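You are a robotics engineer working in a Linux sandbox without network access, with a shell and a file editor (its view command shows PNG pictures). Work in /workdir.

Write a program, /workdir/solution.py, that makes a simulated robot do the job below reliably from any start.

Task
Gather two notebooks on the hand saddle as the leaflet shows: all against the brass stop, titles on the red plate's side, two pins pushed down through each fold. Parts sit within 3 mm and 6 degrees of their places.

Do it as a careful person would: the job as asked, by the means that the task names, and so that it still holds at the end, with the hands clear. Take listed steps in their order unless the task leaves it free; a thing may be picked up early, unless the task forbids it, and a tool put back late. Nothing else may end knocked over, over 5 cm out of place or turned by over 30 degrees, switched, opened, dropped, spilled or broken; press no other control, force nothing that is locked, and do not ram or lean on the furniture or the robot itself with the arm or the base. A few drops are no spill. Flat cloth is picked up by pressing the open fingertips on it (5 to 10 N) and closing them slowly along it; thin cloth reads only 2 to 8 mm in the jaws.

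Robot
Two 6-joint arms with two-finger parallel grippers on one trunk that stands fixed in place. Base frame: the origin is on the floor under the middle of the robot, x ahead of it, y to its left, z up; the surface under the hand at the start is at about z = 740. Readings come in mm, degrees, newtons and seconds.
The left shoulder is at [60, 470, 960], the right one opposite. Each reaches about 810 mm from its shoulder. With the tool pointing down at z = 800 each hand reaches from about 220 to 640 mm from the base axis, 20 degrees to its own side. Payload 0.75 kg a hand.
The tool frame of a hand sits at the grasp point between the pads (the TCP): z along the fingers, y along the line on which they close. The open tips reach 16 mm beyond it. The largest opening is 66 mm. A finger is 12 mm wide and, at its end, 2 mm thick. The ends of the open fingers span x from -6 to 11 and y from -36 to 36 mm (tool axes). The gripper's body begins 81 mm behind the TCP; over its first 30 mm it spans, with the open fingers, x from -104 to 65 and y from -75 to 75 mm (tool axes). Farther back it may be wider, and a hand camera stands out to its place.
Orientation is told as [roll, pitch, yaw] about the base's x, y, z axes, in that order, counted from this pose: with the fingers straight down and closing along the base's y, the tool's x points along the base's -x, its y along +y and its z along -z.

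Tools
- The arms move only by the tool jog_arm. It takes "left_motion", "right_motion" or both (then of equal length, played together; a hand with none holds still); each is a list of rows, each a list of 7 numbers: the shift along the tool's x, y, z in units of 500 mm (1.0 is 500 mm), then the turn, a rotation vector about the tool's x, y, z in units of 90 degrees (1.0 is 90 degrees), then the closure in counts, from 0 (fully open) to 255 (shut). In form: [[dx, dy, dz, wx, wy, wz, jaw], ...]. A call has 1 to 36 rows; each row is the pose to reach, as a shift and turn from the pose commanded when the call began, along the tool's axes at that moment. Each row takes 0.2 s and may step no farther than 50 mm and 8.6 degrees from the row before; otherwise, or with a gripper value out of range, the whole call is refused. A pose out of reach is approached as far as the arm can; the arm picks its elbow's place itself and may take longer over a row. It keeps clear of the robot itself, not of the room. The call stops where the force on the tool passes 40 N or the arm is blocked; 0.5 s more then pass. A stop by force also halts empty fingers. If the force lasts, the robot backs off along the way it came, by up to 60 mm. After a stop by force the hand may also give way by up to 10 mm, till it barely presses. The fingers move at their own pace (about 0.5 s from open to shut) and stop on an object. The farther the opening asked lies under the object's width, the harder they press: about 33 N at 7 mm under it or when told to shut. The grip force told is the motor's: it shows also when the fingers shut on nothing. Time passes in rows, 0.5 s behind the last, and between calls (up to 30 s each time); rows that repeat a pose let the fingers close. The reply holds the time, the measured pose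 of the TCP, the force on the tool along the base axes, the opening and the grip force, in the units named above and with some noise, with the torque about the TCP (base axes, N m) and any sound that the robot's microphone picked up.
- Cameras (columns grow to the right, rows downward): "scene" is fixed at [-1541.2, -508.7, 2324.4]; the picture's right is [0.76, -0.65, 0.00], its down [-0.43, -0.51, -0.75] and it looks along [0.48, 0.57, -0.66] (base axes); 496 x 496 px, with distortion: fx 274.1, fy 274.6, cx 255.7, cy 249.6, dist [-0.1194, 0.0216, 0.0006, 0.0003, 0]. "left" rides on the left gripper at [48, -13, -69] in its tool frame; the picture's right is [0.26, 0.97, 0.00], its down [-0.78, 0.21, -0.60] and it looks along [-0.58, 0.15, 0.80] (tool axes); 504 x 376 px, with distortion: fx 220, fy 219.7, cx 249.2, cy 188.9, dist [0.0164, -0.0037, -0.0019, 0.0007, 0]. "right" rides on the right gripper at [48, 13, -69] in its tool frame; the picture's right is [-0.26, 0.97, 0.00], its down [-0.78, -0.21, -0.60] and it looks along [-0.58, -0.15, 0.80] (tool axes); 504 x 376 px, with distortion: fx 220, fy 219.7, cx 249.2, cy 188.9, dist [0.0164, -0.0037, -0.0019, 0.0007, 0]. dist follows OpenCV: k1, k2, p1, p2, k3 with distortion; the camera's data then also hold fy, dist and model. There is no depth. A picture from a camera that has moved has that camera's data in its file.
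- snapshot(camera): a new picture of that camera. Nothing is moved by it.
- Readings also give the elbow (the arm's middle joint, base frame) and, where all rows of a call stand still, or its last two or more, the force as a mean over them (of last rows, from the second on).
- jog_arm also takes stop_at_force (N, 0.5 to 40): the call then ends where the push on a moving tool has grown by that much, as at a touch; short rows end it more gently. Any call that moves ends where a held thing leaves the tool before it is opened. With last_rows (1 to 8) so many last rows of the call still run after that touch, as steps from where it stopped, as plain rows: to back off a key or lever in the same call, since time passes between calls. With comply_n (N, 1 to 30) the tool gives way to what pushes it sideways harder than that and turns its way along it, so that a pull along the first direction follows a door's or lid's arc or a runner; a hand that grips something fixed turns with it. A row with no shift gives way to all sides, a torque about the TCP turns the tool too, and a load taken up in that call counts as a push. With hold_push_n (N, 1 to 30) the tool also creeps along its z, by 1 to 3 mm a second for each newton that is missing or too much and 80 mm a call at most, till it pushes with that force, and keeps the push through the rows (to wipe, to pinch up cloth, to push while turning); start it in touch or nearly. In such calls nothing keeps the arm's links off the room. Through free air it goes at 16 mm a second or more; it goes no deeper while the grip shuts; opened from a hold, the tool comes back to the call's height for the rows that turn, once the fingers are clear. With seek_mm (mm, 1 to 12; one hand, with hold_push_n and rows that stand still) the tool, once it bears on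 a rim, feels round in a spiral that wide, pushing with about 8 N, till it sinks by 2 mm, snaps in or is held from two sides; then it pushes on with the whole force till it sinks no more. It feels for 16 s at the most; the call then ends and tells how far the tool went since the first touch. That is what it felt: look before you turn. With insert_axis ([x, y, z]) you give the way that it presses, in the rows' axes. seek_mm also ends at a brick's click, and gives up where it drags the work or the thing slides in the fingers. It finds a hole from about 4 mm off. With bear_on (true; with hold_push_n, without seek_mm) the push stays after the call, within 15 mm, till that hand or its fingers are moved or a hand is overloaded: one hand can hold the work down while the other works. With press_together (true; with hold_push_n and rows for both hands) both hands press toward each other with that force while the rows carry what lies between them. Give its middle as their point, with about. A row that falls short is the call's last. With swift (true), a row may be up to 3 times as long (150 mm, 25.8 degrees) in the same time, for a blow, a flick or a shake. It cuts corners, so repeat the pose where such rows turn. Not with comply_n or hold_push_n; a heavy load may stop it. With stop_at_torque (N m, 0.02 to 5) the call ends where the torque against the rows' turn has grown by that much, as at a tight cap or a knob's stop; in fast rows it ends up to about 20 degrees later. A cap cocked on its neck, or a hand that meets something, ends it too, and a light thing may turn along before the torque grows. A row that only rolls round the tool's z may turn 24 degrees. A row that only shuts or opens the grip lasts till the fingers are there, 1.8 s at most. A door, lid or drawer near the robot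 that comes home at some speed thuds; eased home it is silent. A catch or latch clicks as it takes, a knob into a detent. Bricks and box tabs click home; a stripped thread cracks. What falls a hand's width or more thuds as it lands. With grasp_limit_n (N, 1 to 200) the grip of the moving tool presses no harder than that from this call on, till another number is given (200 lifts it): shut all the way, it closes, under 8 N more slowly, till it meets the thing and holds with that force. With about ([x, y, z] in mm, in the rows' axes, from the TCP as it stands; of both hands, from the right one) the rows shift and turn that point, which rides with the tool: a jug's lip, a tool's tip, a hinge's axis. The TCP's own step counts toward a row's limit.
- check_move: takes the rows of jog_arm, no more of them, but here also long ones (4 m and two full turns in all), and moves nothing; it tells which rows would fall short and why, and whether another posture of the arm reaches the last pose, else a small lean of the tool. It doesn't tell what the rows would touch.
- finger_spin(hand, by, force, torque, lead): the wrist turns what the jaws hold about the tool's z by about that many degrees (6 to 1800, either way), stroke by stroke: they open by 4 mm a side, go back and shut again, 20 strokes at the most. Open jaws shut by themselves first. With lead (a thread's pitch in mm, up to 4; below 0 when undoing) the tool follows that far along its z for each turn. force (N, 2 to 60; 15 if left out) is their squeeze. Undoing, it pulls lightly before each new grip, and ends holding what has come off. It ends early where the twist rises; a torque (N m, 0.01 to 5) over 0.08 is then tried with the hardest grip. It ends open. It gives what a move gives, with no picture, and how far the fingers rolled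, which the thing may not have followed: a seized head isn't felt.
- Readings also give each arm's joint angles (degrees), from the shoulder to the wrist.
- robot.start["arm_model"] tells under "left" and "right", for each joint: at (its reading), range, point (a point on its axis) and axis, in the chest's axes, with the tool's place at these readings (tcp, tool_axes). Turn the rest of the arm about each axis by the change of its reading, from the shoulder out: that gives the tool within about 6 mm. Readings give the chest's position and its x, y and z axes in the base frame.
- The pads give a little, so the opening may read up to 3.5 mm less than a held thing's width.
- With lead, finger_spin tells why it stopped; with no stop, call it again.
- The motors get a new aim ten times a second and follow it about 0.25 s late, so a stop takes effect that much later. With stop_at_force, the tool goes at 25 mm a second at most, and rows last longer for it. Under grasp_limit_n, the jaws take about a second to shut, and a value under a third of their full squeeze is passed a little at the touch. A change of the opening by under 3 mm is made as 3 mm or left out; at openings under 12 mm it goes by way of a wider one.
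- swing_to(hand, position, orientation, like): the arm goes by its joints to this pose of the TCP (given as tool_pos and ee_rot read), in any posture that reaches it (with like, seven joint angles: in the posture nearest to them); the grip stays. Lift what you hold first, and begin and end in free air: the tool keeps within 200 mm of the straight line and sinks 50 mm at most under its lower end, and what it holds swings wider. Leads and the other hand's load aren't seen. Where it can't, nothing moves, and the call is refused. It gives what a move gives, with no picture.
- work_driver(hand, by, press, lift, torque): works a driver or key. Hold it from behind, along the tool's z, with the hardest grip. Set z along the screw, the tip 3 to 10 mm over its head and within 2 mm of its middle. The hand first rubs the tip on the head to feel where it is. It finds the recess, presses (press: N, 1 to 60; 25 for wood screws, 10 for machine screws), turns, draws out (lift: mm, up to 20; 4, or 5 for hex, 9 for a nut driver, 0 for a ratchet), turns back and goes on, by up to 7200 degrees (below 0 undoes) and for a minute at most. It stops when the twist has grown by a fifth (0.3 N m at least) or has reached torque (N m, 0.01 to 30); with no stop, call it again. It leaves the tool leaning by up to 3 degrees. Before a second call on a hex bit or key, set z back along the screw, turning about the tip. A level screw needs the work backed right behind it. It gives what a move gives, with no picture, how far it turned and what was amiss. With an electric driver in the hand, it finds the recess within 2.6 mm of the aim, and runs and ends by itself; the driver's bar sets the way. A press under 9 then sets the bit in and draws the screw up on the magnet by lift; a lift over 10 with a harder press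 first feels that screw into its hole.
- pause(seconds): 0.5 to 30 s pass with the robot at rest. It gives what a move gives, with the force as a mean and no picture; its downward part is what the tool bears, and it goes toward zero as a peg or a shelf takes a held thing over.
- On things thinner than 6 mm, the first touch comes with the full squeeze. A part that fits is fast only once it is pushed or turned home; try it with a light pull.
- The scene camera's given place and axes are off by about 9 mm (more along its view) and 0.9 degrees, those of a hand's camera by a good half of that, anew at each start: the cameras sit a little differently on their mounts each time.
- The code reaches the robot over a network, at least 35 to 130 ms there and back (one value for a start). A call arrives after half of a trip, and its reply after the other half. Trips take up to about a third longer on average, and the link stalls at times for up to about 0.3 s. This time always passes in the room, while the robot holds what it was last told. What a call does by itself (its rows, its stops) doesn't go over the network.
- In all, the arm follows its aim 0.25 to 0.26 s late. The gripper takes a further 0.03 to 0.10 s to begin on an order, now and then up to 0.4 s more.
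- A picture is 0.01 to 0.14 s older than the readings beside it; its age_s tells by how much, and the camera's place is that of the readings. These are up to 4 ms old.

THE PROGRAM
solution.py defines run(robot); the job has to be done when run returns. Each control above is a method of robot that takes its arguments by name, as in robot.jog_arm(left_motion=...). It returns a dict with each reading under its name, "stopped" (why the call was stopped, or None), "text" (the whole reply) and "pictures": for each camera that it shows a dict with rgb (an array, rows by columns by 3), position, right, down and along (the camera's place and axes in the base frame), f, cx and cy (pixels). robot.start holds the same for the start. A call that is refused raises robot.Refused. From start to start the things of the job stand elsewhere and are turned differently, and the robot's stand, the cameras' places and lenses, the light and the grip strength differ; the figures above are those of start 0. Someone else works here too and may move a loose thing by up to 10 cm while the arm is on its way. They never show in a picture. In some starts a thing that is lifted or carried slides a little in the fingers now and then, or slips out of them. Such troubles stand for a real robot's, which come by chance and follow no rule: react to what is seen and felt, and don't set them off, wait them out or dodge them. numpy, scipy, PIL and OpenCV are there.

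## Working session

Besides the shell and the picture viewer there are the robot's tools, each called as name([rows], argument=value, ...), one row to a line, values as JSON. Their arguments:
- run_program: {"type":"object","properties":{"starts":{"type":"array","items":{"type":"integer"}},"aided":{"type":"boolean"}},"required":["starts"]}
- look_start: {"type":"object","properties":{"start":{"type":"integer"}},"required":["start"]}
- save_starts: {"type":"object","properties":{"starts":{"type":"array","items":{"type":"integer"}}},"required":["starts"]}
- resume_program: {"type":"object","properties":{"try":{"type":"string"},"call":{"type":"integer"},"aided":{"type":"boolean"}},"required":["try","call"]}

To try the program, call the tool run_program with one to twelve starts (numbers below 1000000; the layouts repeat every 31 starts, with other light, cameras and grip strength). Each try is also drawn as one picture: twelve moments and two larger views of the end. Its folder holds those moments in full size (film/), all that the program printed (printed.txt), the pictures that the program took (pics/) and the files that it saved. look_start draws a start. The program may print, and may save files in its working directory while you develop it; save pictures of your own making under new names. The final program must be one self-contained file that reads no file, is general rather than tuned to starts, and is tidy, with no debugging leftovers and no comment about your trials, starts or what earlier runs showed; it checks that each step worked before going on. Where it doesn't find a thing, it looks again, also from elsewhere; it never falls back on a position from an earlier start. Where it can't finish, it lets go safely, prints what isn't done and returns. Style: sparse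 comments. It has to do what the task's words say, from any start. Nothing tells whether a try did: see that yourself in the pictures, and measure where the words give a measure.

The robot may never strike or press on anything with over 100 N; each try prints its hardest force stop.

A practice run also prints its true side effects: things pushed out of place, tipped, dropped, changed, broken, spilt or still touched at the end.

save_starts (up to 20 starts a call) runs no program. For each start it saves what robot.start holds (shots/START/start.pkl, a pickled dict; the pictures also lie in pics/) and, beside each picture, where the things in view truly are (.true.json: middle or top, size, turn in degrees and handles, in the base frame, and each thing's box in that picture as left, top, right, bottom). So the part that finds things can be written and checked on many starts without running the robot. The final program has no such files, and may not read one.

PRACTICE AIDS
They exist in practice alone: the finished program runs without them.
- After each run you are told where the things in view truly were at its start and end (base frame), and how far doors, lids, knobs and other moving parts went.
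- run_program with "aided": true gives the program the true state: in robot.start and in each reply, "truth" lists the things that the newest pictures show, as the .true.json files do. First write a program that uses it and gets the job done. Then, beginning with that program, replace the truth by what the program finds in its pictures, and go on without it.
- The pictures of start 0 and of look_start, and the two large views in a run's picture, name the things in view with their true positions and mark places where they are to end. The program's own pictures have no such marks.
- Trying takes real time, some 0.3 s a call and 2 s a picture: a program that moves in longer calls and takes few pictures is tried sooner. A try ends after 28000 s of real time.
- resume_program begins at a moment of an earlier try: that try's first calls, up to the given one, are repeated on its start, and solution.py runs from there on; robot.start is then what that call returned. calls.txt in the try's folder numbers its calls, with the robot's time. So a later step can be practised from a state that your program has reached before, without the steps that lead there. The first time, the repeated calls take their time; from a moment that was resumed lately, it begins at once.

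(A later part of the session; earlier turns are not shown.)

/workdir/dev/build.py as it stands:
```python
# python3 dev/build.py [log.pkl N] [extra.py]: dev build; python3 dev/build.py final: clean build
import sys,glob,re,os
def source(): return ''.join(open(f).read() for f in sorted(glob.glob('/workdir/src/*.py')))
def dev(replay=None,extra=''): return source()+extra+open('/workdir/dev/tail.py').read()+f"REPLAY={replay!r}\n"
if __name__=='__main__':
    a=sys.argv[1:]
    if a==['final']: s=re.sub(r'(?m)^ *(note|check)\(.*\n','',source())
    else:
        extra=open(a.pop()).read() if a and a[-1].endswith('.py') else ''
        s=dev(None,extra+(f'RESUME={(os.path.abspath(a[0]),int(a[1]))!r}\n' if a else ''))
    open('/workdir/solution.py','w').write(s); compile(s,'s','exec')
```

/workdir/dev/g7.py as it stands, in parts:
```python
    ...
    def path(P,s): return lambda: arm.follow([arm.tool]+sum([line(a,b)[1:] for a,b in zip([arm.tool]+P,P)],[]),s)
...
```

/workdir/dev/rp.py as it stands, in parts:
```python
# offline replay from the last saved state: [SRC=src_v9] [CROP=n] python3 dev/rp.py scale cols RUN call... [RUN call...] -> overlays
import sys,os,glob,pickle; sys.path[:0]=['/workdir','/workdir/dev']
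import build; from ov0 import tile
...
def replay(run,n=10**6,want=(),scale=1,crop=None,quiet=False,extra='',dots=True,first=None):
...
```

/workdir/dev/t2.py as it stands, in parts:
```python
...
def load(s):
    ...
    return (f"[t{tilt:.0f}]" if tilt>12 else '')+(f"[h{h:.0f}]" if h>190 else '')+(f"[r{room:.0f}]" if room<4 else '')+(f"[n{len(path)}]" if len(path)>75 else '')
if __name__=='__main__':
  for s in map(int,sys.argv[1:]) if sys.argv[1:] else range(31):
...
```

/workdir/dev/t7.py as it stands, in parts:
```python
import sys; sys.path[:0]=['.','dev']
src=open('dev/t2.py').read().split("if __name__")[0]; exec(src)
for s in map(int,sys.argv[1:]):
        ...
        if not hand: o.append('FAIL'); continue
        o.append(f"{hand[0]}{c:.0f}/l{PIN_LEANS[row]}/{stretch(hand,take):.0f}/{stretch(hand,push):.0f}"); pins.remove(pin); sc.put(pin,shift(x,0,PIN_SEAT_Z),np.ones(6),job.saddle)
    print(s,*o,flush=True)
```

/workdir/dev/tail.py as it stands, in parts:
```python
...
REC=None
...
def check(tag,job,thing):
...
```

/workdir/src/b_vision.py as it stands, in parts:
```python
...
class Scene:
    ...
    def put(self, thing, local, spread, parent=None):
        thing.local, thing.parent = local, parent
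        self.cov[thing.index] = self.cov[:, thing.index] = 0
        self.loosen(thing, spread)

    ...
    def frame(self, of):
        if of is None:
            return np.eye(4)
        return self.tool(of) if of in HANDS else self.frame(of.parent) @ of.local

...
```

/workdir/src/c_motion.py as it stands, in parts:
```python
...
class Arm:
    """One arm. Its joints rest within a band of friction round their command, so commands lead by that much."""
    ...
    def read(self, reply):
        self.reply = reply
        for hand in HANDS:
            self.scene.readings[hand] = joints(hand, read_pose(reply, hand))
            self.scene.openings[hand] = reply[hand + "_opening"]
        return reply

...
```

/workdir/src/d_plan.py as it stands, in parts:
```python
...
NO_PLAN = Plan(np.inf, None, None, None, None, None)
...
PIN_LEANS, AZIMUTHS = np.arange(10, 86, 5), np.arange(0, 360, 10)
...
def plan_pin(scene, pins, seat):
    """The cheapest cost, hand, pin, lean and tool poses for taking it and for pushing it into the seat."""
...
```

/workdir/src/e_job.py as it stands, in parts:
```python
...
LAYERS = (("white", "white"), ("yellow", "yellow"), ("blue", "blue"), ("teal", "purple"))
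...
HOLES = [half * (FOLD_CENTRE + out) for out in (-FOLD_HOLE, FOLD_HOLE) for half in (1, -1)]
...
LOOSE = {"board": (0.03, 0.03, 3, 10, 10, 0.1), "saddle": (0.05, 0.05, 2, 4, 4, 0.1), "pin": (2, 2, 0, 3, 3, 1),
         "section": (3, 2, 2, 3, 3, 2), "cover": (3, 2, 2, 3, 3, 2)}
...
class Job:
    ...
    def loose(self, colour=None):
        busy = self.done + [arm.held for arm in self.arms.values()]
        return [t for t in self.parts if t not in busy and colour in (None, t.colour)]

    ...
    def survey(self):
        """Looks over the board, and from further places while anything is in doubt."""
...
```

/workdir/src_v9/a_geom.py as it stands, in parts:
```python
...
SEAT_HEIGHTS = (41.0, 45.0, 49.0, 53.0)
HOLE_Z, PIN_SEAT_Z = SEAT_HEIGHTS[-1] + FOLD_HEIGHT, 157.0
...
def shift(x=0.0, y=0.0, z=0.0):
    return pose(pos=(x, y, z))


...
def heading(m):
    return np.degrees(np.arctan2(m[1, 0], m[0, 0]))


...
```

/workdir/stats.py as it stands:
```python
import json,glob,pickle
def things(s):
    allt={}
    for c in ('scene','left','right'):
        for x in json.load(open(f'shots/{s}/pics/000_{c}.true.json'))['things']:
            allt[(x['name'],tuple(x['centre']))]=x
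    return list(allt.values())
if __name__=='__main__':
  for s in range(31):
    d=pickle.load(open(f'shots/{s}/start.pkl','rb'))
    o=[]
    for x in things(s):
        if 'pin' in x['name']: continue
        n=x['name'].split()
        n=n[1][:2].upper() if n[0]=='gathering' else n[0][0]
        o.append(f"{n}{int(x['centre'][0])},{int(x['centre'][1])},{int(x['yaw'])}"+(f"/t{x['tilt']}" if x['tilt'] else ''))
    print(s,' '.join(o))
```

```bash
cd /workdir; export OMP_NUM_THREADS=1; cat > /tmp/t8.py <<'EOF'
import sys; sys.path[:0]=['.','dev']
src=open('dev/t2.py').read().split("if __name__")[0]; exec(src)
for s in map(int,sys.argv[1:]):
    sc,job=load(s); S=sc.frame(job.saddle); o=[]
    for layer,colours in enumerate(LAYERS):
        for half in (-1,1):
            f=[t for t in sc.things if t.colour==colours[half>0] and t.parent is None][0]; sc.put(f,shift(half*74,0,SEAT_HEIGHTS[layer]),np.ones(6),job.saddle)
    pins=[t for t in sc.things if t.kind=='pin']
    print(s,S[:2,3],heading(S),[p.local[:2,3] for p in pins])
    for x in HOLES:
      for PUSH_MARGIN in (12,24):
        o=[]
        for p in pins:
            c,hand,pin,row,take,push=plan_pin(sc,[p],S@shift(x,0,PIN_SEAT_Z)); o.append(f"{hand[0]}{c:.0f}/l{PIN_LEANS[row]}" if hand else 'FAIL')
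        print(x,PUSH_MARGIN,*o)
EOF
python3 /tmp/t8.py 14 23 5
```

```text
14 [646.0 137.0] -96.00000000000001 [array([432.0, 131.0]), array([432.0,  81.0]), array([487.0, 130.0]), array([-3000.0,     0.0])]
39.0 12 l3/l45 l3/l45 l3/l45 FAIL
39.0 24 l3/l50 l3/l45 l4/l45 FAIL
-39.0 12 l1/l35 l1/l35 l1/l35 FAIL
-39.0 24 l1/l40 l1/l40 l1/l35 FAIL
109.0 12 l3/l50 l3/l50 l4/l50 FAIL
109.0 24 l4/l55 l4/l55 l4/l55 FAIL
-109.0 12 l0/l30 l0/l30 l0/l30 FAIL
-109.0 24 l1/l35 l1/l30 l1/l30 FAIL
23 [567.0  68.0] -86.0 [array([380.0,  79.0]), array([383.0,  29.0]), array([435.0,  83.0]), array([-3000.0,     0.0])]
39.0 12 l2/l40 l2/l40 l2/l40 FAIL
39.0 24 l3/l45 l3/l40 l3/l40 FAIL
-39.0 12 l0/l25 l0/l25 l0/l25 FAIL
-39.0 24 l0/l30 l0/l30 l0/l30 FAIL
109.0 12 r1/l35 r1/l35 r1/l35 FAIL
109.0 24 r2/l40 r1/l40 r1/l40 FAIL
-109.0 12 l0/l20 l0/l20 l0/l20 FAIL
-109.0 24 l0/l20 l0/l20 l0/l20 FAIL
5 [578.0  67.0] 118.00000000000001 [array([361.0,  68.0]), array([363.0,  18.0]), array([416.0,  70.0]), array([418.0,  20.0])]
39.0 12 l0/l25 l0/l25 l0/l25 l0/l25
39.0 24 l0/l30 l0/l30 l0/l30 l0/l30
-39.0 12 l2/l45 l3/l45 l2/l45 l3/l45
-39.0 24 l3/l45 l3/l45 l3/l45 l3/l45
109.0 12 l0/l20 l0/l20 l0/l20 l0/l15
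109.0 24 l0/l20 l0/l20 l0/l20 l0/l15
-109.0 12 r3/l50 r3/l50 r4/l50 r3/l50
-109.0 24 r4/l55 r3/l55 r5/l55 r3/l55
```

```bash
cd /workdir; export OMP_NUM_THREADS=1; cat > dev/sv2.py <<'EOF'
# survey-only replay: python3 dev/sv2.py RUN troublecall
import sys,pickle; sys.path[:0]=['/workdir','/workdir/dev']
import rp
run,n=sys.argv[1],int(sys.argv[2])
EXTRA=f'''
def assemble(job):
    REC.log=REC.old[:{n}]; job.plan=NO_PLAN._replace(cost=1)
    for t in job.loose():
        if t.parent: job.scene.put(t,job.scene.frame(t),LOOSE[t.kind])
    Arm.swing=lambda s,m:None; Arm.grip=lambda s,*a:None
    def snap(self,_s=Arm.snap):
        while REC.old[len(REC.log)][0]!='snapshot':
            e=REC.old[len(REC.log)]; REC.log.append(e)
            if not isinstance(e[2],str): self.read(e[2])
        return _s(self)
    Arm.snap=snap
    job.survey(); REC.truth=[]
    for e in REC.log[{n}:]:
        if e[0]=='snapshot' and e[2].get('truth'):
            t=e[2]['truth']; REC.truth+=t['things'] if isinstance(t,dict) else t
    for t in job.loose(): check('sv',job,t)
    raise EndOfLog
Job.assemble=assemble
'''
rp.replay(run,10**6,(),extra=EXTRA,first=n)
EOF
(python3 dev/sv2.py 042_start51 111 2>&1 | cut -c1-150 | head -8 > /tmp/a.txt) & (python3 dev/sv2.py 042_start47 91 2>&1 | cut -c1-150 | head -8 > /tmp/b.txt); wait; cat /tmp/a.txt /tmp/b.txt;  python3 dev/sv2.py 042_start50 405 2>&1 | cut -c1-150 | head -8
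```

```text
[133] survey [4.0, 2.4, 3.8] [1.2, 1.4, 1.5, 1.5, 1.6, 1.5, 1.6, 1.5, 1.3, 1.5, 1.5, 1.5, 1.5]
[133] sv white sup0.91/34 S0.85/110 est[-61.4  -0.7 104.6] rpy[ 1.0 16.2 -0.1] true[-61.1   0.9 104.0] y0 t16
[133] sv yellow sup0.96/28 S0.85/110 est[-369.6   51.4   43.4] rpy[-0.7  0.4 24.3] true[-368.2   55.2   43.0] y24 t0
[133] sv yellow sup1.00/29 S0.85/110 est[ 150.2 -165.6   42.9] rpy[-0.1  0.0  0.0] true[ 148.9 -165.9   43.0] y0 t0
[133] sv blue sup0.00/0 S0.85/110 est[ 386.8 -183.6   43.3] rpy[ 0.2 -0.1 17.7] true[ 384.7 -185.7   43.0] y17 t0
[133] sv blue sup0.84/19 S0.85/110 est[-290.4  -61.4   41.7] rpy[-1.0 -0.1  0.0] true[-290.2  -57.2   43.0] y0 t0
[133] sv teal sup1.00/10 S0.85/110 est[-137.1 -187.8   42.4] rpy[-0.0  0.0 12.8] true[-138.6 -186.0   43.0] y12 t0
[133] sv purple sup0.81/21 S0.85/110 est[289.9 -59.1  39.4] rpy[0.4 0.7 0.7] true[289.3 -61.9  43.0] y0 t0
[113] survey [5.0, 5.2, 3.5] [1.2, 1.5, 1.5, 1.5, 1.6, 1.5, 1.5, 1.6, 1.5, 1.5, 1.5, 1.5, 1.5]
[113] sv white sup0.94/34 S0.77/111 est[-63.8  -1.0 104.4] rpy[ 1.1 15.9 -0.0] true[-63.0  -0.2 104.0] y0 t16
[113] sv yellow sup0.95/21 S0.77/111 est[-263.7  107.7   37.3] rpy[-12.2  -0.2  11.8] true[-263.9  106.9   36.0] y12 t11
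[113] sv yellow sup0.97/29 S0.77/111 est[ 149.9 -165.7   42.4] rpy[-0.0  0.1  0.1] true[ 150.8 -163.8   43.0] y0 t0
[113] sv blue sup0.00/0 S0.77/111 est[ 411.3 -177.4   42.8] rpy[  0.5   0.2 -31.3] true[ 412.3 -174.7   43.0] y-31 t0
[113] sv blue sup1.00/7 S0.77/111 est[-340.6  -22.1   43.4] rpy[  0.1  -0.3 -31.6] true[-339.4  -23.9   43.0] y-31 t0
[113] sv teal sup1.00/29 S0.77/111 est[-136.5 -180.2   43.1] rpy[-0.4  0.1 75.9] true[-134.8 -179.8   43.0] y76 t0
[113] sv purple sup0.73/22 S0.77/111 est[341.2 -36.8  42.1] rpy[  0.5   0.4 -23.8] true[341.4 -35.1  43.0] y-23 t0
[427] survey [4.1, 16.6, 24.1] [1.2, 1.5, 1.5, 1.6, 1.4, 1.7, 1.7, 1.5, 1.5, 1.5, 1.5, 1.5, 1.5]
[427] sv teal sup1.00/5 S0.89/94 est[ 94.9 124.2  41.8] rpy[ -0.0   0.0 -17.7] true[ 94.6 124.2  43.0] y-17 t0
[427] sv purple sup0.97/35 S0.89/94 est[-403.6   36.7   41.1] rpy[ -0.0   0.5 -17.5] true[-402.8   34.1   43.0] y-17 t0
[427] sv red sup0.00/0 S0.89/94 est[-56.6 118.8  29.4] rpy[  0.1  -0.0 -89.5] true[-56.9 117.1  30.0] y-4 t4
[427] sv red sup0.00/0 S0.89/94 est[ -3.1 168.9  29.5] rpy[ 0.1 -0.0 86.3] true[ -4.2 168.5  30.0] y-4 t4
[427] sv red sup0.00/0 S0.89/94 est[-10.3 115.3  29.5] rpy[  0.1  -0.0 -89.5] true[ -7.1 113.5  30.0] y-4 t4
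[427] sv red sup0.00/0 S0.89/94 est[-52.5 173.2  29.3] rpy[ 0.1 -0.0 86.0] true[-54.1 172.1  30.0] y-4 t4
[427] cpu 3
```

run_program(starts=[93,95,96,97,98,99,100,101,103,104], aided=true)

```text
start 93: the program ran to its end; ended at 1194 s after 745 calls; force stops 0; side effects: none; picture: runs/043_start93/film.png
truly, at the start (base frame, mm): gathering saddle middle [511.0, 14.0, 824.0], turned -89.0 degrees; white folded section middle [342.0, 332.0, 795.0], turned -89.0 degrees; white folded section middle [600.0, -355.0, 795.0], turned -39.0 degrees; yellow folded section middle [341.0, -109.0, 795.0], turned 42.0 degrees; yellow folded section middle [594.0, 333.0, 795.0], turned 75.0 degrees; blue folded section middle [447.0, 303.0, 795.0], turned -89.0 degrees; blue folded section middle [350.0, -308.0, 795.0], turned -89.0 degrees; teal folded cover middle [344.0, 162.0, 795.0], turned -89.0 degrees; purple folded cover middle [454.0, -277.0, 795.0], turned -89.0 degrees; red register pin middle [324.0, 35.0, 782.0], turned -89.0 degrees; red register pin middle [325.0, -15.0, 782.0], turned -89.0 degrees; red register pin middle [379.0, 36.0, 782.0], turned -89.0 degrees; red register pin middle [380.0, -14.0, 782.0], turned -89.0 degrees; gathering board middle [451.0, 13.0, 757.0], turned -89.0 degrees
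truly, at the end (base frame, mm): gathering saddle middle [511.0, 14.0, 824.0], turned -89.0 degrees; white folded section middle [510.0, 88.0, 836.0], turned -89.0 degrees; white folded section middle [512.0, -60.0, 836.0], turned -89.0 degrees; yellow folded section middle [512.0, -61.0, 840.0], turned 91.0 degrees; yellow folded section middle [510.0, 88.0, 840.0], turned 91.0 degrees; blue folded section middle [510.0, 88.0, 844.0], turned -89.0 degrees; blue folded section middle [512.0, -60.0, 844.0], turned 91.0 degrees; teal folded cover middle [510.0, 88.0, 848.0], turned -89.0 degrees; purple folded cover middle [512.0, -61.0, 848.0], turned -89.0 degrees; red register pin middle [510.0, 52.0, 879.0], turned -68.0 degrees; red register pin middle [512.0, -25.0, 879.0], turned -116.0 degrees; red register pin middle [513.0, -95.0, 879.0], turned -110.0 degrees; red register pin middle [510.0, 122.0, 879.0], turned -68.0 degrees; address label middle [519.0, 705.0, 816.0], turned -90.0 degrees
truly, parts that move: brown mailer right inner wall turns from 90 (shut) to 0 (open) degrees: -0 at the start, -0 to -0 on the way, -0 at the end; brown mailer right outer wall turns from 90 (shut) to 0 (open) degrees: -0 at the start, -0 to -0 on the way, -0 at the end; brown mailer right back ear turns from 90 (shut) to 0 (open) degrees: 0 at the start, 0 to 0 on the way, 0 at the end; brown mailer right lid wing turns from 90 (shut) to 0 (open) degrees: 0 at the start, 0 to 0 on the way, 0 at the end
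GOOD 12 bad

start 95: the program ran to its end; ended at 1044 s after 664 calls; force stops 0; side effects: none; picture: runs/043_start95/film.png
truly, at the start (base frame, mm): gathering saddle middle [522.0, 53.0, 824.0], turned -85.0 degrees; white folded section middle [330.0, 357.0, 795.0], turned -85.0 degrees; white folded section middle [591.0, -233.0, 795.0], turned -85.0 degrees; yellow folded section middle [370.0, -111.0, 795.0], turned -85.0 degrees; yellow folded section middle [526.0, 378.0, 795.0], turned 88.0 degrees; blue folded section middle [437.0, 336.0, 795.0], turned -85.0 degrees; blue folded section middle [409.0, -350.0, 795.0], turned 95.0 degrees; teal folded cover middle [351.0, 164.0, 795.0], turned -179.0 degrees; purple folded cover middle [496.0, -216.0, 795.0], turned -99.0 degrees; red register pin middle [334.0, 60.0, 782.0], turned -85.0 degrees; red register pin middle [338.0, 11.0, 782.0], turned -85.0 degrees; red register pin middle [389.0, 65.0, 782.0], turned -85.0 degrees; red register pin middle [393.0, 15.0, 782.0], turned -85.0 degrees; gathering board middle [462.0, 47.0, 757.0], turned -85.0 degrees
truly, at the end (base frame, mm): gathering saddle middle [522.0, 52.0, 824.0], turned -85.0 degrees; white folded section middle [515.0, 126.0, 836.0], turned -85.0 degrees; white folded section middle [528.0, -21.0, 836.0], turned -85.0 degrees; yellow folded section middle [528.0, -21.0, 840.0], turned -85.0 degrees; yellow folded section middle [515.0, 126.0, 840.0], turned 95.0 degrees; blue folded section middle [515.0, 126.0, 844.0], turned -85.0 degrees; blue folded section middle [528.0, -21.0, 844.0], turned -85.0 degrees; teal folded cover middle [515.0, 127.0, 848.0], turned -85.0 degrees; purple folded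 cover middle [528.0, -21.0, 848.0], turned -85.0 degrees; red register pin middle [518.0, 91.0, 879.0], turned -61.0 degrees; red register pin middle [526.0, 14.0, 879.0], turned -117.0 degrees; red register pin middle [513.0, 161.0, 879.0], turned -71.0 degrees; red register pin middle [532.0, -56.0, 879.0], turned -88.0 degrees; address label middle [519.0, 705.0, 816.0], turned -90.0 degrees
truly, parts that move: brown mailer right inner wall turns from 90 (shut) to 0 (open) degrees: -0 at the start, -0 to -0 on the way, -0 at the end; brown mailer right outer wall turns from 90 (shut) to 0 (open) degrees: -0 at the start, -0 to -0 on the way, -0 at the end; brown mailer right front ear turns from 90 (shut) to 0 (open) degrees: -0 at the start, -0 to -0 on the way, -0 at the end; brown mailer right back ear turns from 90 (shut) to 0 (open) degrees: 0 at the start, 0 to 0 on the way, 0 at the end; brown mailer right lid wing turns from 90 (shut) to 0 (open) degrees: 0 at the start, 0 to 0 on the way, 0 at the end
GOOD 11 bad

start 96: the program ran to its end; ended at 1367 s after 885 calls; force stops 0; side effects: none; picture: runs/043_start96/film.png
truly, at the start (base frame, mm): gathering saddle middle [505.0, -41.0, 824.0], turned -92.0 degrees; white folded section middle [343.0, 345.0, 795.0], turned -83.0 degrees; white folded section middle [609.0, -333.0, 788.0], turned 114.0 degrees; yellow folded section middle [357.0, -183.0, 795.0], turned -20.0 degrees; yellow folded section middle [615.0, 313.0, 788.0], turned -77.0 degrees; blue folded section middle [470.0, 301.0, 795.0], turned 59.0 degrees; blue folded section middle [331.0, -356.0, 795.0], turned -92.0 degrees; teal folded cover middle [371.0, 89.0, 795.0], turned 69.0 degrees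; purple folded cover middle [437.0, -329.0, 795.0], turned -92.0 degrees; red register pin middle [320.0, -12.0, 782.0], turned -92.0 degrees; red register pin middle [318.0, -62.0, 782.0], turned -92.0 degrees; red register pin middle [375.0, -14.0, 782.0], turned -92.0 degrees; red register pin middle [373.0, -64.0, 782.0], turned -92.0 degrees; gathering board middle [445.0, -40.0, 757.0], turned -92.0 degrees
truly, at the end (base frame, mm): gathering saddle middle [505.0, -41.0, 824.0], turned -92.0 degrees; white folded section middle [507.0, 34.0, 836.0], turned -92.0 degrees; white folded section middle [503.0, -115.0, 836.0], turned 88.0 degrees; yellow folded section middle [503.0, -115.0, 840.0], turned 88.0 degrees; yellow folded section middle [507.0, 34.0, 840.0], turned -92.0 degrees; blue folded section middle [507.0, 33.0, 844.0], turned 88.0 degrees; blue folded section middle [503.0, -115.0, 844.0], turned 88.0 degrees; teal folded cover middle [507.0, 34.0, 848.0], turned -92.0 degrees; purple folded cover middle [503.0, -115.0, 848.0], turned 88.0 degrees; red register pin middle [503.0, -151.0, 879.0], turned -114.0 degrees; red register pin middle [505.0, -80.0, 879.0], turned -114.0 degrees; red register pin middle [506.0, -2.0, 879.0], turned -66.0 degrees; red register pin middle [508.0, 69.0, 879.0], turned -69.0 degrees; address label middle [519.0, 655.0, 816.0], turned -90.0 degrees; brown mailer right inner wall middle [404.0, 694.0, 741.0], turned to -0.0 degrees (shut 90.0, open 0.0)
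truly, parts that move: brown mailer right inner wall turns from 90 (shut) to 0 (open) degrees: -0 at the start, -0 to -0 on the way, -0 at the end; brown mailer right wall top turns from 90 (shut) to 0 (open) degrees: -0 at the start, -0 to -0 on the way, -0 at the end; brown mailer right outer wall turns from 90 (shut) to 0 (open) degrees: -0 at the start, -0 to -0 on the way, -0 at the end; brown mailer right front ear turns from 90 (shut) to 0 (open) degrees: -0 at the start, -0 to -0 on the way, -0 at the end; brown mailer right back ear turns from 90 (shut) to 0 (open) degrees: 0 at the start, 0 to 0 on the way, 0 at the end; brown mailer right lid wing turns from 90 (shut) to 0 (open) degrees: 0 at the start, 0 to 0 on the way, 0 at the end
GOOD 10 bad purple[74  1 96]a180

start 97: the program ran to its end; ended at 1139 s after 773 calls; force stops 0; side effects: none; picture: runs/043_start97/film.png
truly, at the start (base frame, mm): gathering saddle middle [497.0, -81.0, 824.0], turned -85.0 degrees; white folded section middle [343.0, 315.0, 795.0], turned -90.0 degrees; white folded section middle [615.0, -347.0, 794.0], turned 178.0 degrees; yellow folded section middle [325.0, -162.0, 795.0], turned -135.0 degrees; yellow folded section middle [595.0, 343.0, 795.0], turned 49.0 degrees; blue folded section middle [449.0, 335.0, 795.0], turned 113.0 degrees; blue folded section middle [340.0, -325.0, 795.0], turned -90.0 degrees; teal folded cover middle [370.0, 141.0, 795.0], turned -90.0 degrees; purple folded cover middle [461.0, -340.0, 795.0], turned -74.0 degrees; red register pin middle [320.0, 19.0, 782.0], turned -90.0 degrees; red register pin middle [320.0, -31.0, 782.0], turned -90.0 degrees; red register pin middle [375.0, 19.0, 782.0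], turned -90.0 degrees; red register pin middle [375.0, -31.0, 782.0], turned -90.0 degrees; gathering board middle [446.0, -5.0, 757.0], turned -90.0 degrees
truly, at the end (base frame, mm): gathering saddle middle [497.0, -81.0, 824.0], turned -85.0 degrees; white folded section middle [491.0, -7.0, 836.0], turned -85.0 degrees; white folded section middle [503.0, -155.0, 836.0], turned -85.0 degrees; yellow folded section middle [503.0, -155.0, 840.0], turned 95.0 degrees; yellow folded section middle [491.0, -7.0, 840.0], turned -85.0 degrees; blue folded section middle [491.0, -6.0, 844.0], turned -85.0 degrees; blue folded section middle [503.0, -155.0, 844.0], turned 95.0 degrees; teal folded cover middle [491.0, -6.0, 848.0], turned -85.0 degrees; purple folded cover middle [503.0, -156.0, 848.0], turned -85.0 degrees; red register pin middle [506.0, -190.0, 879.0], turned -115.0 degrees; red register pin middle [501.0, -120.0, 879.0], turned -119.0 degrees; red register pin middle [488.0, 29.0, 879.0], turned -76.0 degrees; red register pin middle [494.0, -41.0, 879.0], turned -94.0 degrees; address label middle [519.0, 705.0, 816.0], turned -90.0 degrees
truly, parts that move: brown mailer right inner wall turns from 90 (shut) to 0 (open) degrees: -0 at the start, -0 to -0 on the way, -0 at the end; brown mailer right outer wall turns from 90 (shut) to 0 (open) degrees: -0 at the start, -0 to -0 on the way, -0 at the end
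GOOD 10 bad

start 98: the program ran to its end; ended at 1447 s after 935 calls; force stops 0; side effects: none; picture: runs/043_start98/film.png
truly, at the start (base frame, mm): gathering saddle middle [578.0, 67.0, 824.0], turned 118.0 degrees; white folded section middle [374.0, 365.0, 795.0], turned -88.0 degrees; white folded section middle [623.0, -238.0, 795.0], turned -92.0 degrees; yellow folded section middle [383.0, -79.0, 795.0], turned 85.0 degrees; yellow folded section middle [646.0, 410.0, 788.0], turned -82.0 degrees; blue folded section middle [504.0, 438.0, 795.0], turned 101.0 degrees; blue folded section middle [361.0, -316.0, 795.0], turned -70.0 degrees; teal folded cover middle [333.0, 169.0, 788.0], turned -97.0 degrees; purple folded cover middle [513.0, -349.0, 795.0], turned -60.0 degrees; red register pin middle [361.0, 68.0, 782.0], turned -88.0 degrees; red register pin middle [363.0, 18.0, 782.0], turned -88.0 degrees; red register pin middle [416.0, 70.0, 782.0], turned -88.0 degrees; red register pin middle [418.0, 20.0, 782.0], turned -88.0 degrees; gathering board middle [488.0, 48.0, 757.0], turned -88.0 degrees
truly, at the end (base frame, mm): gathering saddle middle [578.0, 67.0, 824.0], turned 118.0 degrees; white folded section middle [542.0, 133.0, 836.0], turned -62.0 degrees; white folded section middle [613.0, 2.0, 836.0], turned -62.0 degrees; yellow folded section middle [613.0, 1.0, 840.0], turned 118.0 degrees; yellow folded section middle [542.0, 133.0, 840.0], turned 118.0 degrees; blue folded section middle [542.0, 133.0, 844.0], turned -62.0 degrees; blue folded section middle [613.0, 1.0, 844.0], turned 118.0 degrees; teal folded cover middle [613.0, 1.0, 848.0], turned 118.0 degrees; purple folded cover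 middle [542.0, 133.0, 848.0], turned 118.0 degrees; red register pin middle [596.0, 32.0, 879.0], turned -50.0 degrees; red register pin middle [629.0, -29.0, 879.0], turned -90.0 degrees
truly, parts that move: brown mailer right inner wall turns from 90 (shut) to 0 (open) degrees: -0 at the start, -0 to -0 on the way, -0 at the end; brown mailer right outer wall turns from 90 (shut) to 0 (open) degrees: -0 at the start, -0 to -0 on the way, -0 at the end; brown mailer right front ear turns from 90 (shut) to 0 (open) degrees: -0 at the start, -0 to -0 on the way, -0 at the end; brown mailer right back ear turns from 90 (shut) to 0 (open) degrees: 0 at the start, 0 to 0 on the way, 0 at the end; brown mailer right lid wing turns from 90 (shut) to 0 (open) degrees: 0 at the start, 0 to 0 on the way, 0 at the end
GOOD 10 bad

start 99: the program ran to its end; ended at 928 s after 659 calls; force stops 0; side effects: none; picture: runs/043_start99/film.png
truly, at the start (base frame, mm): gathering saddle middle [599.0, 48.0, 824.0], turned -102.0 degrees; white folded section middle [416.0, 346.0, 795.0], turned -91.0 degrees; white folded section middle [633.0, -271.0, 795.0], turned -124.0 degrees; yellow folded section middle [402.0, -69.0, 795.0], turned 169.0 degrees; yellow folded section middle [628.0, 352.0, 795.0], turned -86.0 degrees; blue folded section middle [520.0, 315.0, 795.0], turned -91.0 degrees; blue folded section middle [427.0, -329.0, 795.0], turned -96.0 degrees; teal folded cover middle [405.0, 125.0, 795.0], turned -14.0 degrees; purple folded cover middle [515.0, -265.0, 795.0], turned -91.0 degrees; red register pin middle [392.0, 50.0, 782.0], turned -90.0 degrees; red register pin middle [391.0, 0.0, 782.0], turned -90.0 degrees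; red register pin middle [447.0, 49.0, 782.0], turned -90.0 degrees; gathering board middle [518.0, 25.0, 757.0], turned -91.0 degrees
truly, at the end (base frame, mm): gathering saddle middle [599.0, 48.0, 824.0], turned -102.0 degrees; white folded section middle [584.0, -24.0, 836.0], turned -102.0 degrees; yellow folded section middle [584.0, -25.0, 840.0], turned -102.0 degrees; blue folded section middle [615.0, 121.0, 844.0], turned -102.0 degrees; blue folded section middle [584.0, -25.0, 844.0], turned 78.0 degrees; teal folded cover middle [615.0, 121.0, 848.0], turned -102.0 degrees; purple folded cover middle [584.0, -24.0, 848.0], turned -102.0 degrees; red register pin middle [607.0, 87.0, 879.0], turned -94.0 degrees; red register pin middle [592.0, 10.0, 879.0], turned -95.0 degrees; red register pin middle [622.0, 154.0, 879.0], turned -57.0 degrees; red register pin middle [578.0, -58.0, 879.0], turned -101.0 degrees
truly, parts that move: brown mailer right inner wall turns from 90 (shut) to 0 (open) degrees: -0 at the start, -0 to -0 on the way, -0 at the end; brown mailer right outer wall turns from 90 (shut) to 0 (open) degrees: -0 at the start, -0 to -0 on the way, -0 at the end; brown mailer right front ear turns from 90 (shut) to 0 (open) degrees: -0 at the start, -0 to -0 on the way, -0 at the end; brown mailer right back ear turns from 90 (shut) to 0 (open) degrees: 0 at the start, 0 to 0 on the way, 0 at the end; brown mailer right lid wing turns from 90 (shut) to 0 (open) degrees: 0 at the start, 0 to 0 on the way, 0 at the end
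GOOD 12 bad

start 100: the program ran to its end; ended at 2129 s after 1602 calls; force stops 0; side effects: none; picture: runs/043_start100/film.png
truly, at the start (base frame, mm): gathering saddle middle [509.0, 23.0, 824.0], turned -92.0 degrees; white folded section middle [353.0, 393.0, 795.0], turned 99.0 degrees; white folded section middle [616.0, -261.0, 793.0], turned -20.0 degrees; yellow folded section middle [339.0, -120.0, 795.0], turned -92.0 degrees; yellow folded section middle [610.0, 363.0, 795.0], turned -24.0 degrees; blue folded section middle [461.0, 315.0, 795.0], turned -92.0 degrees; blue folded section middle [321.0, -361.0, 795.0], turned -93.0 degrees; teal folded cover middle [367.0, 168.0, 795.0], turned -12.0 degrees; purple folded cover middle [436.0, -304.0, 795.0], turned 91.0 degrees; red register pin middle [325.0, 54.0, 782.0], turned -92.0 degrees; red register pin middle [323.0, 4.0, 782.0], turned -92.0 degrees; red register pin middle [379.0, 52.0, 782.0], turned -92.0 degrees; red register pin middle [378.0, 2.0, 782.0], turned -92.0 degrees; gathering board middle [450.0, 25.0, 757.0], turned -92.0 degrees
truly, at the end (base frame, mm): gathering saddle middle [510.0, 24.0, 824.0], turned -92.0 degrees; white folded section middle [513.0, 98.0, 836.0], turned 88.0 degrees; white folded section middle [507.0, -60.0, 836.0], turned 88.0 degrees; yellow folded section middle [507.0, -51.0, 840.0], turned 88.0 degrees; yellow folded section middle [513.0, 98.0, 840.0], turned -92.0 degrees; blue folded section middle [513.0, 98.0, 844.0], turned -92.0 degrees; blue folded section middle [507.0, -51.0, 844.0], turned 88.0 degrees; teal folded cover middle [513.0, 98.0, 848.0], turned -92.0 degrees; purple folded cover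 middle [507.0, -51.0, 848.0], turned -92.0 degrees; red register pin middle [381.0, 55.0, 782.0], turned -95.0 degrees; red register pin middle [388.0, 46.0, 779.0], turned 90.0 degrees; address label middle [519.0, 705.0, 816.0], turned -90.0 degrees
truly, parts that move: brown mailer right inner wall turns from 90 (shut) to 0 (open) degrees: -0 at the start, -0 to -0 on the way, -0 at the end; brown mailer right outer wall turns from 90 (shut) to 0 (open) degrees: -0 at the start, -0 to -0 on the way, -0 at the end; brown mailer right front ear turns from 90 (shut) to 0 (open) degrees: -0 at the start, -0 to -0 on the way, -0 at the end; brown mailer right back ear turns from 90 (shut) to 0 (open) degrees: 0 at the start, 0 to 0 on the way, 0 at the end; brown mailer right lid wing turns from 90 (shut) to 0 (open) degrees: 0 at the start, 0 to 0 on the way, 0 at the end
Not done, as a pin does not find its hole. Still to place: red pin, red pin, red pin, red pin
GOOD 4 bad white[84  0 84]a0 red[ -18 -123   27]a142

start 101: the program ran to its end; ended at 1135 s after 716 calls; force stops 0; side effects: none; picture: runs/043_start101/film.png
truly, at the start (base frame, mm): gathering saddle middle [560.0, 42.0, 824.0], turned -90.0 degrees; white folded section middle [395.0, 362.0, 795.0], turned -90.0 degrees; white folded section middle [649.0, -304.0, 795.0], turned 155.0 degrees; yellow folded section middle [395.0, -108.0, 795.0], turned -90.0 degrees; yellow folded section middle [641.0, 305.0, 788.0], turned 90.0 degrees; blue folded section middle [500.0, 332.0, 795.0], turned -90.0 degrees; blue folded section middle [370.0, -325.0, 795.0], turned 114.0 degrees; teal folded cover middle [395.0, 192.0, 795.0], turned -90.0 degrees; purple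 folded cover middle [493.0, -214.0, 795.0], turned 73.0 degrees; red register pin middle [374.0, 66.0, 782.0], turned -90.0 degrees; red register pin middle [374.0, 16.0, 782.0], turned -90.0 degrees; red register pin middle [429.0, 66.0, 782.0], turned -90.0 degrees; red register pin middle [429.0, 16.0, 782.0], turned -90.0 degrees; gathering board middle [500.0, 42.0, 757.0], turned -90.0 degrees
truly, at the end (base frame, mm): gathering saddle middle [560.0, 42.0, 824.0], turned -90.0 degrees; white folded section middle [560.0, 116.0, 836.0], turned -90.0 degrees; white folded section middle [560.0, -32.0, 836.0], turned 90.0 degrees; yellow folded section middle [560.0, -32.0, 840.0], turned -90.0 degrees; yellow folded section middle [560.0, 116.0, 840.0], turned 90.0 degrees; blue folded section middle [560.0, 116.0, 844.0], turned -90.0 degrees; blue folded section middle [560.0, -32.0, 844.0], turned 90.0 degrees; teal folded cover middle [560.0, 116.0, 848.0], turned -90.0 degrees; purple folded cover middle [560.0, -32.0, 848.0], turned -90.0 degrees; red register pin middle [561.0, 81.0, 879.0], turned -88.0 degrees; red register pin middle [560.0, 151.0, 879.0], turned -73.0 degrees; red register pin middle [561.0, -67.0, 879.0], turned -110.0 degrees; red register pin middle [560.0, 3.0, 879.0], turned -122.0 degrees; address label middle [569.0, 655.0, 816.0], turned -90.0 degrees
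truly, parts that move: brown mailer right inner wall turns from 90 (shut) to 0 (open) degrees: -0 at the start, -0 to -0 on the way, -0 at the end; brown mailer right outer wall turns from 90 (shut) to 0 (open) degrees: -0 at the start, -0 to -0 on the way, -0 at the end; brown mailer right back ear turns from 90 (shut) to 0 (open) degrees: 0 at the start, 0 to 0 on the way, 0 at the end; brown mailer right lid wing turns from 90 (shut) to 0 (open) degrees: 0 at the start, 0 to 0 on the way, 0 at the end; brown mailer front wall turns from 90 (shut) to 0 (open) degrees: 0 at the start, 0 to 0 on the way, 0 at the end
GOOD 11 bad

start 103: the program ran to its end; ended at 1341 s after 875 calls; force stops 0; side effects: none; picture: runs/043_start103/film.png
truly, at the start (base frame, mm): gathering saddle middle [549.0, 0.0, 824.0], turned -91.0 degrees; white folded section middle [376.0, 323.0, 795.0], turned -108.0 degrees; white folded section middle [634.0, -296.0, 788.0], turned -85.0 degrees; yellow folded section middle [370.0, -143.0, 795.0], turned 23.0 degrees; yellow folded section middle [641.0, 350.0, 795.0], turned -137.0 degrees; blue folded section middle [500.0, 311.0, 795.0], turned -75.0 degrees; blue folded section middle [370.0, -352.0, 795.0], turned -96.0 degrees; teal folded cover middle [400.0, 135.0, 795.0], turned 43.0 degrees; purple folded cover middle [482.0, -288.0, 795.0], turned -91.0 degrees; red register pin middle [364.0, 28.0, 782.0], turned -91.0 degrees; red register pin middle [363.0, -22.0, 782.0], turned -91.0 degrees; red register pin middle [419.0, 27.0, 782.0], turned -91.0 degrees; red register pin middle [418.0, -23.0, 782.0], turned -91.0 degrees; gathering board middle [489.0, 1.0, 757.0], turned -91.0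 degrees
truly, at the end (base frame, mm): gathering saddle middle [549.0, 0.0, 824.0], turned -91.0 degrees; white folded section middle [551.0, 74.0, 836.0], turned -91.0 degrees; white folded section middle [548.0, -74.0, 836.0], turned -91.0 degrees; yellow folded section middle [548.0, -74.0, 840.0], turned 89.0 degrees; yellow folded section middle [551.0, 75.0, 840.0], turned 89.0 degrees; blue folded section middle [551.0, 74.0, 844.0], turned -91.0 degrees; blue folded section middle [548.0, -74.0, 844.0], turned 89.0 degrees; teal folded cover middle [551.0, 75.0, 848.0], turned -91.0 degrees; purple folded cover middle [548.0, -74.0, 848.0], turned -91.0 degrees; red register pin middle [552.0, 110.0, 879.0], turned -55.0 degrees; red register pin middle [547.0, -109.0, 879.0], turned -113.0 degrees; red register pin middle [550.0, 40.0, 879.0], turned -64.0 degrees; red register pin middle [549.0, -40.0, 879.0], turned -122.0 degrees; address label middle [569.0, 655.0, 816.0], turned -90.0 degrees
truly, parts that move: brown mailer right inner wall turns from 90 (shut) to 0 (open) degrees: -0 at the start, -0 to -0 on the way, -0 at the end; brown mailer right outer wall turns from 90 (shut) to 0 (open) degrees: -0 at the start, -0 to -0 on the way, -0 at the end; brown mailer right front ear turns from 90 (shut) to 0 (open) degrees: -0 at the start, -0 to -0 on the way, -0 at the end; brown mailer right back ear turns from 90 (shut) to 0 (open) degrees: 0 at the start, 0 to 0 on the way, 0 at the end; brown mailer right lid wing turns from 90 (shut) to 0 (open) degrees: 0 at the start, 0 to 0 on the way, 0 at the end; brown mailer right wall top turns from 90 (shut) to 0 (open) degrees: -0 at the start, -0 to -0 on the way, -0 at the end
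GOOD 12 bad

start 104: the program ran to its end; ended at 1001 s after 640 calls; force stops 0; side effects: none; picture: runs/043_start104/film.png
truly, at the start (base frame, mm): gathering saddle middle [559.0, 39.0, 824.0], turned 72.0 degrees; white folded section middle [346.0, 364.0, 795.0], turned -91.0 degrees; white folded section middle [565.0, -273.0, 795.0], turned 78.0 degrees; yellow folded section middle [340.0, -106.0, 795.0], turned -91.0 degrees; yellow folded section middle [565.0, 309.0, 795.0], turned 126.0 degrees; blue folded section middle [450.0, 332.0, 795.0], turned -91.0 degrees; blue folded section middle [322.0, -315.0, 795.0], turned -119.0 degrees; teal folded cover middle [334.0, 205.0, 795.0], turned 102.0 degrees; purple folded cover middle [455.0, -252.0, 795.0], turned 86.0 degrees; red register pin middle [321.0, 68.0, 782.0], turned -91.0 degrees; red register pin middle [321.0, 18.0, 782.0], turned -91.0 degrees; red register pin middle [376.0, 67.0, 782.0], turned -91.0 degrees; red register pin middle [376.0, 17.0, 782.0], turned -91.0 degrees; gathering board middle [447.0, 43.0, 757.0], turned -91.0 degrees
truly, at the end (base frame, mm): gathering saddle middle [559.0, 39.0, 824.0], turned 72.0 degrees; white folded section middle [536.0, -31.0, 836.0], turned 72.0 degrees; yellow folded section middle [536.0, -31.0, 840.0], turned -108.0 degrees; blue folded section middle [536.0, -31.0, 844.0], turned 72.0 degrees; teal folded cover middle [536.0, -31.0, 848.0], turned 72.0 degrees; purple folded cover middle [582.0, 111.0, 848.0], turned 72.0 degrees; red register pin middle [525.0, -65.0, 879.0], turned -110.0 degrees; red register pin middle [547.0, 2.0, 879.0], turned -129.0 degrees; red register pin middle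 [571.0, 77.0, 879.0], turned -63.0 degrees; address label middle [519.0, 705.0, 816.0], turned -90.0 degrees
truly, parts that move: brown mailer right inner wall turns from 90 (shut) to 0 (open) degrees: -0 at the start, -0 to -0 on the way, -0 at the end; brown mailer right outer wall turns from 90 (shut) to 0 (open) degrees: -0 at the start, -0 to -0 on the way, -0 at the end; brown mailer right front ear turns from 90 (shut) to 0 (open) degrees: -0 at the start, -0 to -0 on the way, -0 at the end; brown mailer right lid wing turns from 90 (shut) to 0 (open) degrees: 0 at the start, 0 to 0 on the way, 0 at the end
GOOD 10 bad
```

```bash
cd /workdir; cp -r src src_v10; python3 dev/s.py 043; grep -E "survey|facing|purple" runs/043_start96/notes.txt | sed -E 's/\[ +/[/g; s/ +/ /g' | cut -c1-170
```

```text
043_start93 |19 wR*4>..|38 wR2 pass17s|80 wL2s|121 yL2s ASTRAY|178 yR*7>..|200 yR4s ASTRAY ASTRAY !245 way to yellow section is blocked!$s !278 yellow section is not where it was!$$s|328 bR2 ~12s ASTRAY|373 bL1s|417 tL1s|469 pR1s ASTRAY|510 PR0 ASTRAY !512 right arm was stopped on its way!$|534 PR0|572 PL0|632 PR0|689 PL0 END745 cpu103 :: GOOD 12 bad
043_start95 $|37 wR1s|96 wL2s|149 yL2s|188 yR*4>.|205 yR2 ~5s ov10|247 bR2 ~11s|285 bL1s|336 tL*4>...|364 tL1 ~5s ASTRAY ov-39 !397 teal cover is not where it was! ASTRAY !400 left arm was stopped on its way!$$s|456 pR1s|502 PR2|543 PL0|582 PR0 MISS|626 PL0 END664 cpu104 :: GOOD 11 bad
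043_start96 $$|55 wR*8>..|76 wR1s|112 wL2s|164 yL*6>...|196 yL2s|255 yR*5>.|271 yR2 ~7s|308 bR2 ~4s|348 bL2s|410 tL2>|431 tL1 ov53 !445 teal cover has shifted in fingers!$$$|509 tL1 ~5s|557 pR1> ov30|575 pR1 ~5s|616 PR0|655 PL1 MISS MISS|794 PR0|829 PL0 END885 cpu154 :: GOOD 10 bad purple[74  1 96]a180
043_start97 |19 wR4 ~10s|64 wL2s|124 yL6 ~8s|188 yR*6>.|204 yR4 ~11s|240 bR2 ~11s|279 bL2 ~10s !312 blue section is not where it was!$ss|379 tL1s|441 pR1 pass38s|481 PR0 MISS MISS MISS MISS MISS MISS MISS MISS !614 a pin does not find its hole!$$|658 PR0|692 PR0|734 PL0 END773 cpu103 :: GOOD 10 bad
043_start98 |19 wR*17>......|70 wR14 ~3(19.0/17.7)s ov-10|114 wL2s|164 yL*10>............... LEFT262....|294 yL2 ~7s|335 yR*16>..|357 yR14s|391 bR15 ~4s|423 bL4 ~7s|460 pR3>|477 pL2 ov-11s|515 tL16>|534 tR14 ~6s|571 PL0 MISS|711 PL3 MISS|853 PL0|893 PR3 END935 cpu157 :: GOOD 10 bad
043_start99 |19 wR3s|80 wL3 ~4(31.5/25.2)s|122 yL2s|155 yR4 ~5(35.9/38.4)s|206 bR2 ~9s ASTRAY ASTRAY ov-28|251 bL2 ASTRAY !253 right arm was stopped on its way!$|276 bL2s|309 tL5 ~7s|347 pR1 !362 purple cover has shifted in fingers! ov-8$|390 pR1 ~3s|448 PR3|517 PL2|568 PR1|605 PL1 MISS END659 cpu61 :: GOOD 12 bad
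043_start100 |19 wR4 ~5s ASTRAY ASTRAY !61 way to white section is blocked! pass17 ASTRAY !64 right arm was stopped on its way!$s|98 wL2s ov0|143 yL4s|189 yR*7>.|206 yR4 ~4s|249 bR2 ~4s ASTRAY|287 bL1 ASTRAY !289 right arm was stopped on its way!$$|330 bL1 !332 blue section is not where it was!$|353 bL2s|393 tL*4>..|412 tL2s ASTRAY|459 pR2>|476 pR2 ~3s ASTRAY|530 PR1 MISS MISS MISS MISS MISS MISS MISS MISS !803 a pin does not find its hole!$ !817 saddle is not where it was!$ MISS MISS MISS MISS MISS MISS MISS MISS !1026 a pin does not find its hole! pass41 ASTRAY !1029 right arm was stopped on its way! pass12$ MISS MISS MISS MISS MISS MISS MISS MISS !1380 a pin does not find its hole! pass41$ !1394 saddle is not where it was!$ MISS MISS MISS MISS MISS MISS MISS MISS !1593 a pin does not find its hole! END1602 cpu181 :: Not done, as a pin does not find its hole. Still to place: red pin, red pin, red pin, red pin / GOOD 4 bad white[84  0 84]a0 red[ -18 -123   27]a142
043_start101 |19 wR*5>.....|59 wR2 pass17s|94 wL2s ASTRAY|152 yL3s|193 yR*5>... LEFT216 !217 yellow section was stopped on its way!$|240 yR*5>.|256 yR2 ~3s ov20|305 bR2 pass29s !333 blue section is not where it was!$$s|382 bL1s|423 tL1 ~4s ASTRAY|465 pR2>|483 pR2 ~7s ASTRAY|518 PR2|568 PL0|611 PR1|653 PL0 END716 cpu122 :: GOOD 11 bad
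043_start103 |19 wR4s|56 wL2 ~4s|92 yL*6>.|111 yL2 ~3s|159 yR*4>...|188 yR2 ~3s|232 bR2 ov8 ~297 !248 blue section has shifted in fingers! ov-13$|277 bR2 !291 blue section has shifted in fingers!$$|335 bR2 ~7s ASTRAY ASTRAY !373 way to blue section is blocked!$|394 bR*17..|420 bL1 !435 blue section has shifted in fingers!$$|480 bL1s ASTRAY ASTRAY ASTRAY !517 way to blue section is blocked! pass16$s|547 tL3 ~11s|588 pR1s ASTRAY ASTRAY !624 way to purple cover is blocked! pass16 ASTRAY !628 right arm was stopped on its way!$$s|675 PR1|711 PL1|792 PR0|835 PL0 END875 cpu121 :: GOOD 12 bad
043_start104 |19 wR2s|65 wL3ss|134 yL*4>....|171 yL2s|206 yR*6>.|224 yR4 ~3s|275 bR3 ~7s|313 bL2s|347 pR4>|364 pL3 pass7 ~7s|400 tL4>|419 tR1 ~4s|458 PL1|490 PR2|540 PL0 MISS|578 PR0 END640 cpu110 :: GOOD 10 bad
[19] survey [4.9, 1.4, 1.0] [1.5, 1.7, 1.6, 1.6, 1.5, 1.7, 1.5, 1.4, 1.1, 1.4, 1.4, 1.5, 1.5]
[37] survey [14.8, 4.4, 2.8] [1.5, 1.7, 1.6, 1.7, 1.6, 1.7, 1.5, 1.5, 1.1, 1.5, 1.5, 1.5, 1.6]
[55] survey [27.6, 7.4, 4.9] [1.5, 1.7, 1.7, 1.7, 1.7, 1.7, 1.6, 1.5, 1.1, 1.5, 1.5, 1.5, 1.5]
[82] odd purple0.44/25
[314] odd purple0.15/33
[412] facing 8.4
[414] facing 9.4
[416] facing 10.3
[433] facing 10.3
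[435] facing 10.3
[437] facing 10.3
[473] survey [27.6, 12.0, 5.9] [1.3, 1.7, 1.7, 1.7, 1.7, 1.7, 1.6, 1.6, 1.1, 1.4, 1.4, 1.5, 1.5]
[491] survey [27.6, 16.7, 7.7] [1.3, 1.7, 1.7, 1.7, 1.7, 1.7, 1.6, 1.7, 1.1, 1.5, 1.5, 1.5, 1.5]
[509] survey [27.6, 21.7, 11.0] [1.3, 1.7, 1.7, 1.7, 1.7, 1.7, 1.6, 1.7, 1.1, 1.5, 1.5, 1.5, 1.5]
[511] facing 21.7
[513] facing 21.7
[515] facing 21.7
[526] odd purple0.37/30
[536] facing 21.7
[538] facing 21.7
[540] facing 21.7
[547] facing 21.7
[549] facing 21.7
[556] facing 21.7
[557] plan purple cover 1 right 1.4 False LEAF along-40 across-20 off-65 cam+1 [-0.0 0.0 -165.2 306.9 -72.6 -1.7]
[560] pick purple sup0.56/27 S0.00/0 est[288.8 -59.6 39.8] rpy[2.2 -0.2 -0.2] true[290.2 -57.9 43.0] y0 t0
[560] facing 11.0
[562] pick purple sup0.92/76 S0.00/0 est[290.0 -60.1 40.8] rpy[0.1 1.0 0.1] true[290.2 -57.9 43.0] y0 t0
[562] facing 11.0
[564] pick purple sup0.97/88 S0.00/0 est[289.6 -60.2 41.1] rpy[-0.2 0.5 0.1] true[290.2 -57.9 43.0] y0 t0
[564] facing 11.0
[569] held purple sup0.90/83 S0.00/0 est[288.4 -59.5 88.4] rpy[-0.2 0.4 -1.1] true[290.2 -57.9 90.0] y-1 t0 hand[67.5 12.2 37.8] F[1.1 -0.3 -5.2] o0.0
[575] set purple sup0.86/51 S0.00/0 est[306.6 -71.0 41.4] rpy[-0.2 0.1 14.7] true[307.6 -68.3 43.0] y15 t0
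[575] plan purple cover 1 right 1.4 True LEAF along40 across20 off65 cam-1 [0.0 0.0 0.0 106.0 0.0 60.0]
[577] pick purple sup0.82/55 S0.76/63 est[307.6 -71.0 41.4] rpy[-0.0 -0.2 14.7] true[307.6 -68.3 43.0] y15 t0
[577] facing 11.0
[579] pick purple sup0.94/66 S0.47/34 est[307.2 -71.3 41.4] rpy[0.1 -0.1 14.7] true[307.6 -68.3 43.0] y15 t0
[579] facing 11.0
[581] pick purple sup0.97/72 S0.43/23 est[306.4 -71.3 41.4] rpy[0.2 -0.1 14.7] true[307.6 -68.3 43.0] y15 t0
[581] facing 11.0
[586] held purple sup1.00/71 S0.00/0 est[308.6 -75.2 87.1] rpy[0.8 0.1 14.0] true[309.7 -73.2 89.0] y14 t0 hand[61.4 17.1 44.2] F[0.6 0.1 -5.0] o0.0
[588] held purple sup0.97/71 S0.85/61 est[105.6 1.0 203.3] rpy[0.3 -0.4 -0.2] true[107.0 2.7 205.0] y0 t0 hand[60.6 12.2 46.1] F[9.7 2.4 -1.0] o0.0
[590] held purple sup0.99/71 S0.78/60 est[106.2 0.1 152.3] rpy[0.4 -0.5 0.3] true[107.0 1.7 154.0] y1 t0 hand[61.0 12.2 46.4] F[0.4 0.1 0.6] o0.0
[592] held purple sup0.97/71 S0.90/72 est[106.7 1.2 117.4] rpy[0.3 -0.6 0.2] true[107.0 1.7 119.0] y1 t0 hand[60.5 11.3 46.8] F[0.6 0.3 2.0] o0.0
[596] left purple sup0.94/48 S0.90/83 est[105.8 -0.0 96.0] rpy[0.0 0.0 0.0] true[107.0 0.7 96.0] y0 t0
[596] slide plan purple cover right 0.1 along21 across-32 off73 cam-1
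[598] pick purple sup0.98/45 S0.87/15 est[105.4 0.1 96.0] rpy[-0.1 0.0 -0.0] true[107.0 0.7 96.0] y0 t0
[598] facing 10.8
[600] pick purple sup0.96/71 S0.75/20 est[105.5 0.1 96.0] rpy[-0.2 0.1 -0.0] true[107.0 0.7 96.0] y0 t0
[600] facing 10.2
[602] pick purple sup0.76/67 S0.78/37 est[91.3 0.0 96.0] rpy[-0.0 -0.0 0.0] true[92.0 1.2 97.0] y1 t1
[602] facing 9.7
[607] pick purple sup0.92/52 S0.92/59 est[83.9 0.0 96.0] rpy[-0.0 0.0 -0.0] true[84.0 0.9 96.0] y0 t0
[607] facing 9.3
[609] pick purple sup0.96/67 S0.94/65 est[83.2 0.1 96.0] rpy[-0.1 -0.0 -0.0] true[84.0 0.9 96.0] y0 t0
[609] facing 8.8
[615] pick purple sup1.00/43 S0.98/59 est[74.2 0.1 96.0] rpy[-0.1 -0.0 0.0] true[75.0 0.6 96.0] y0 t0
[615] facing 8.6
```

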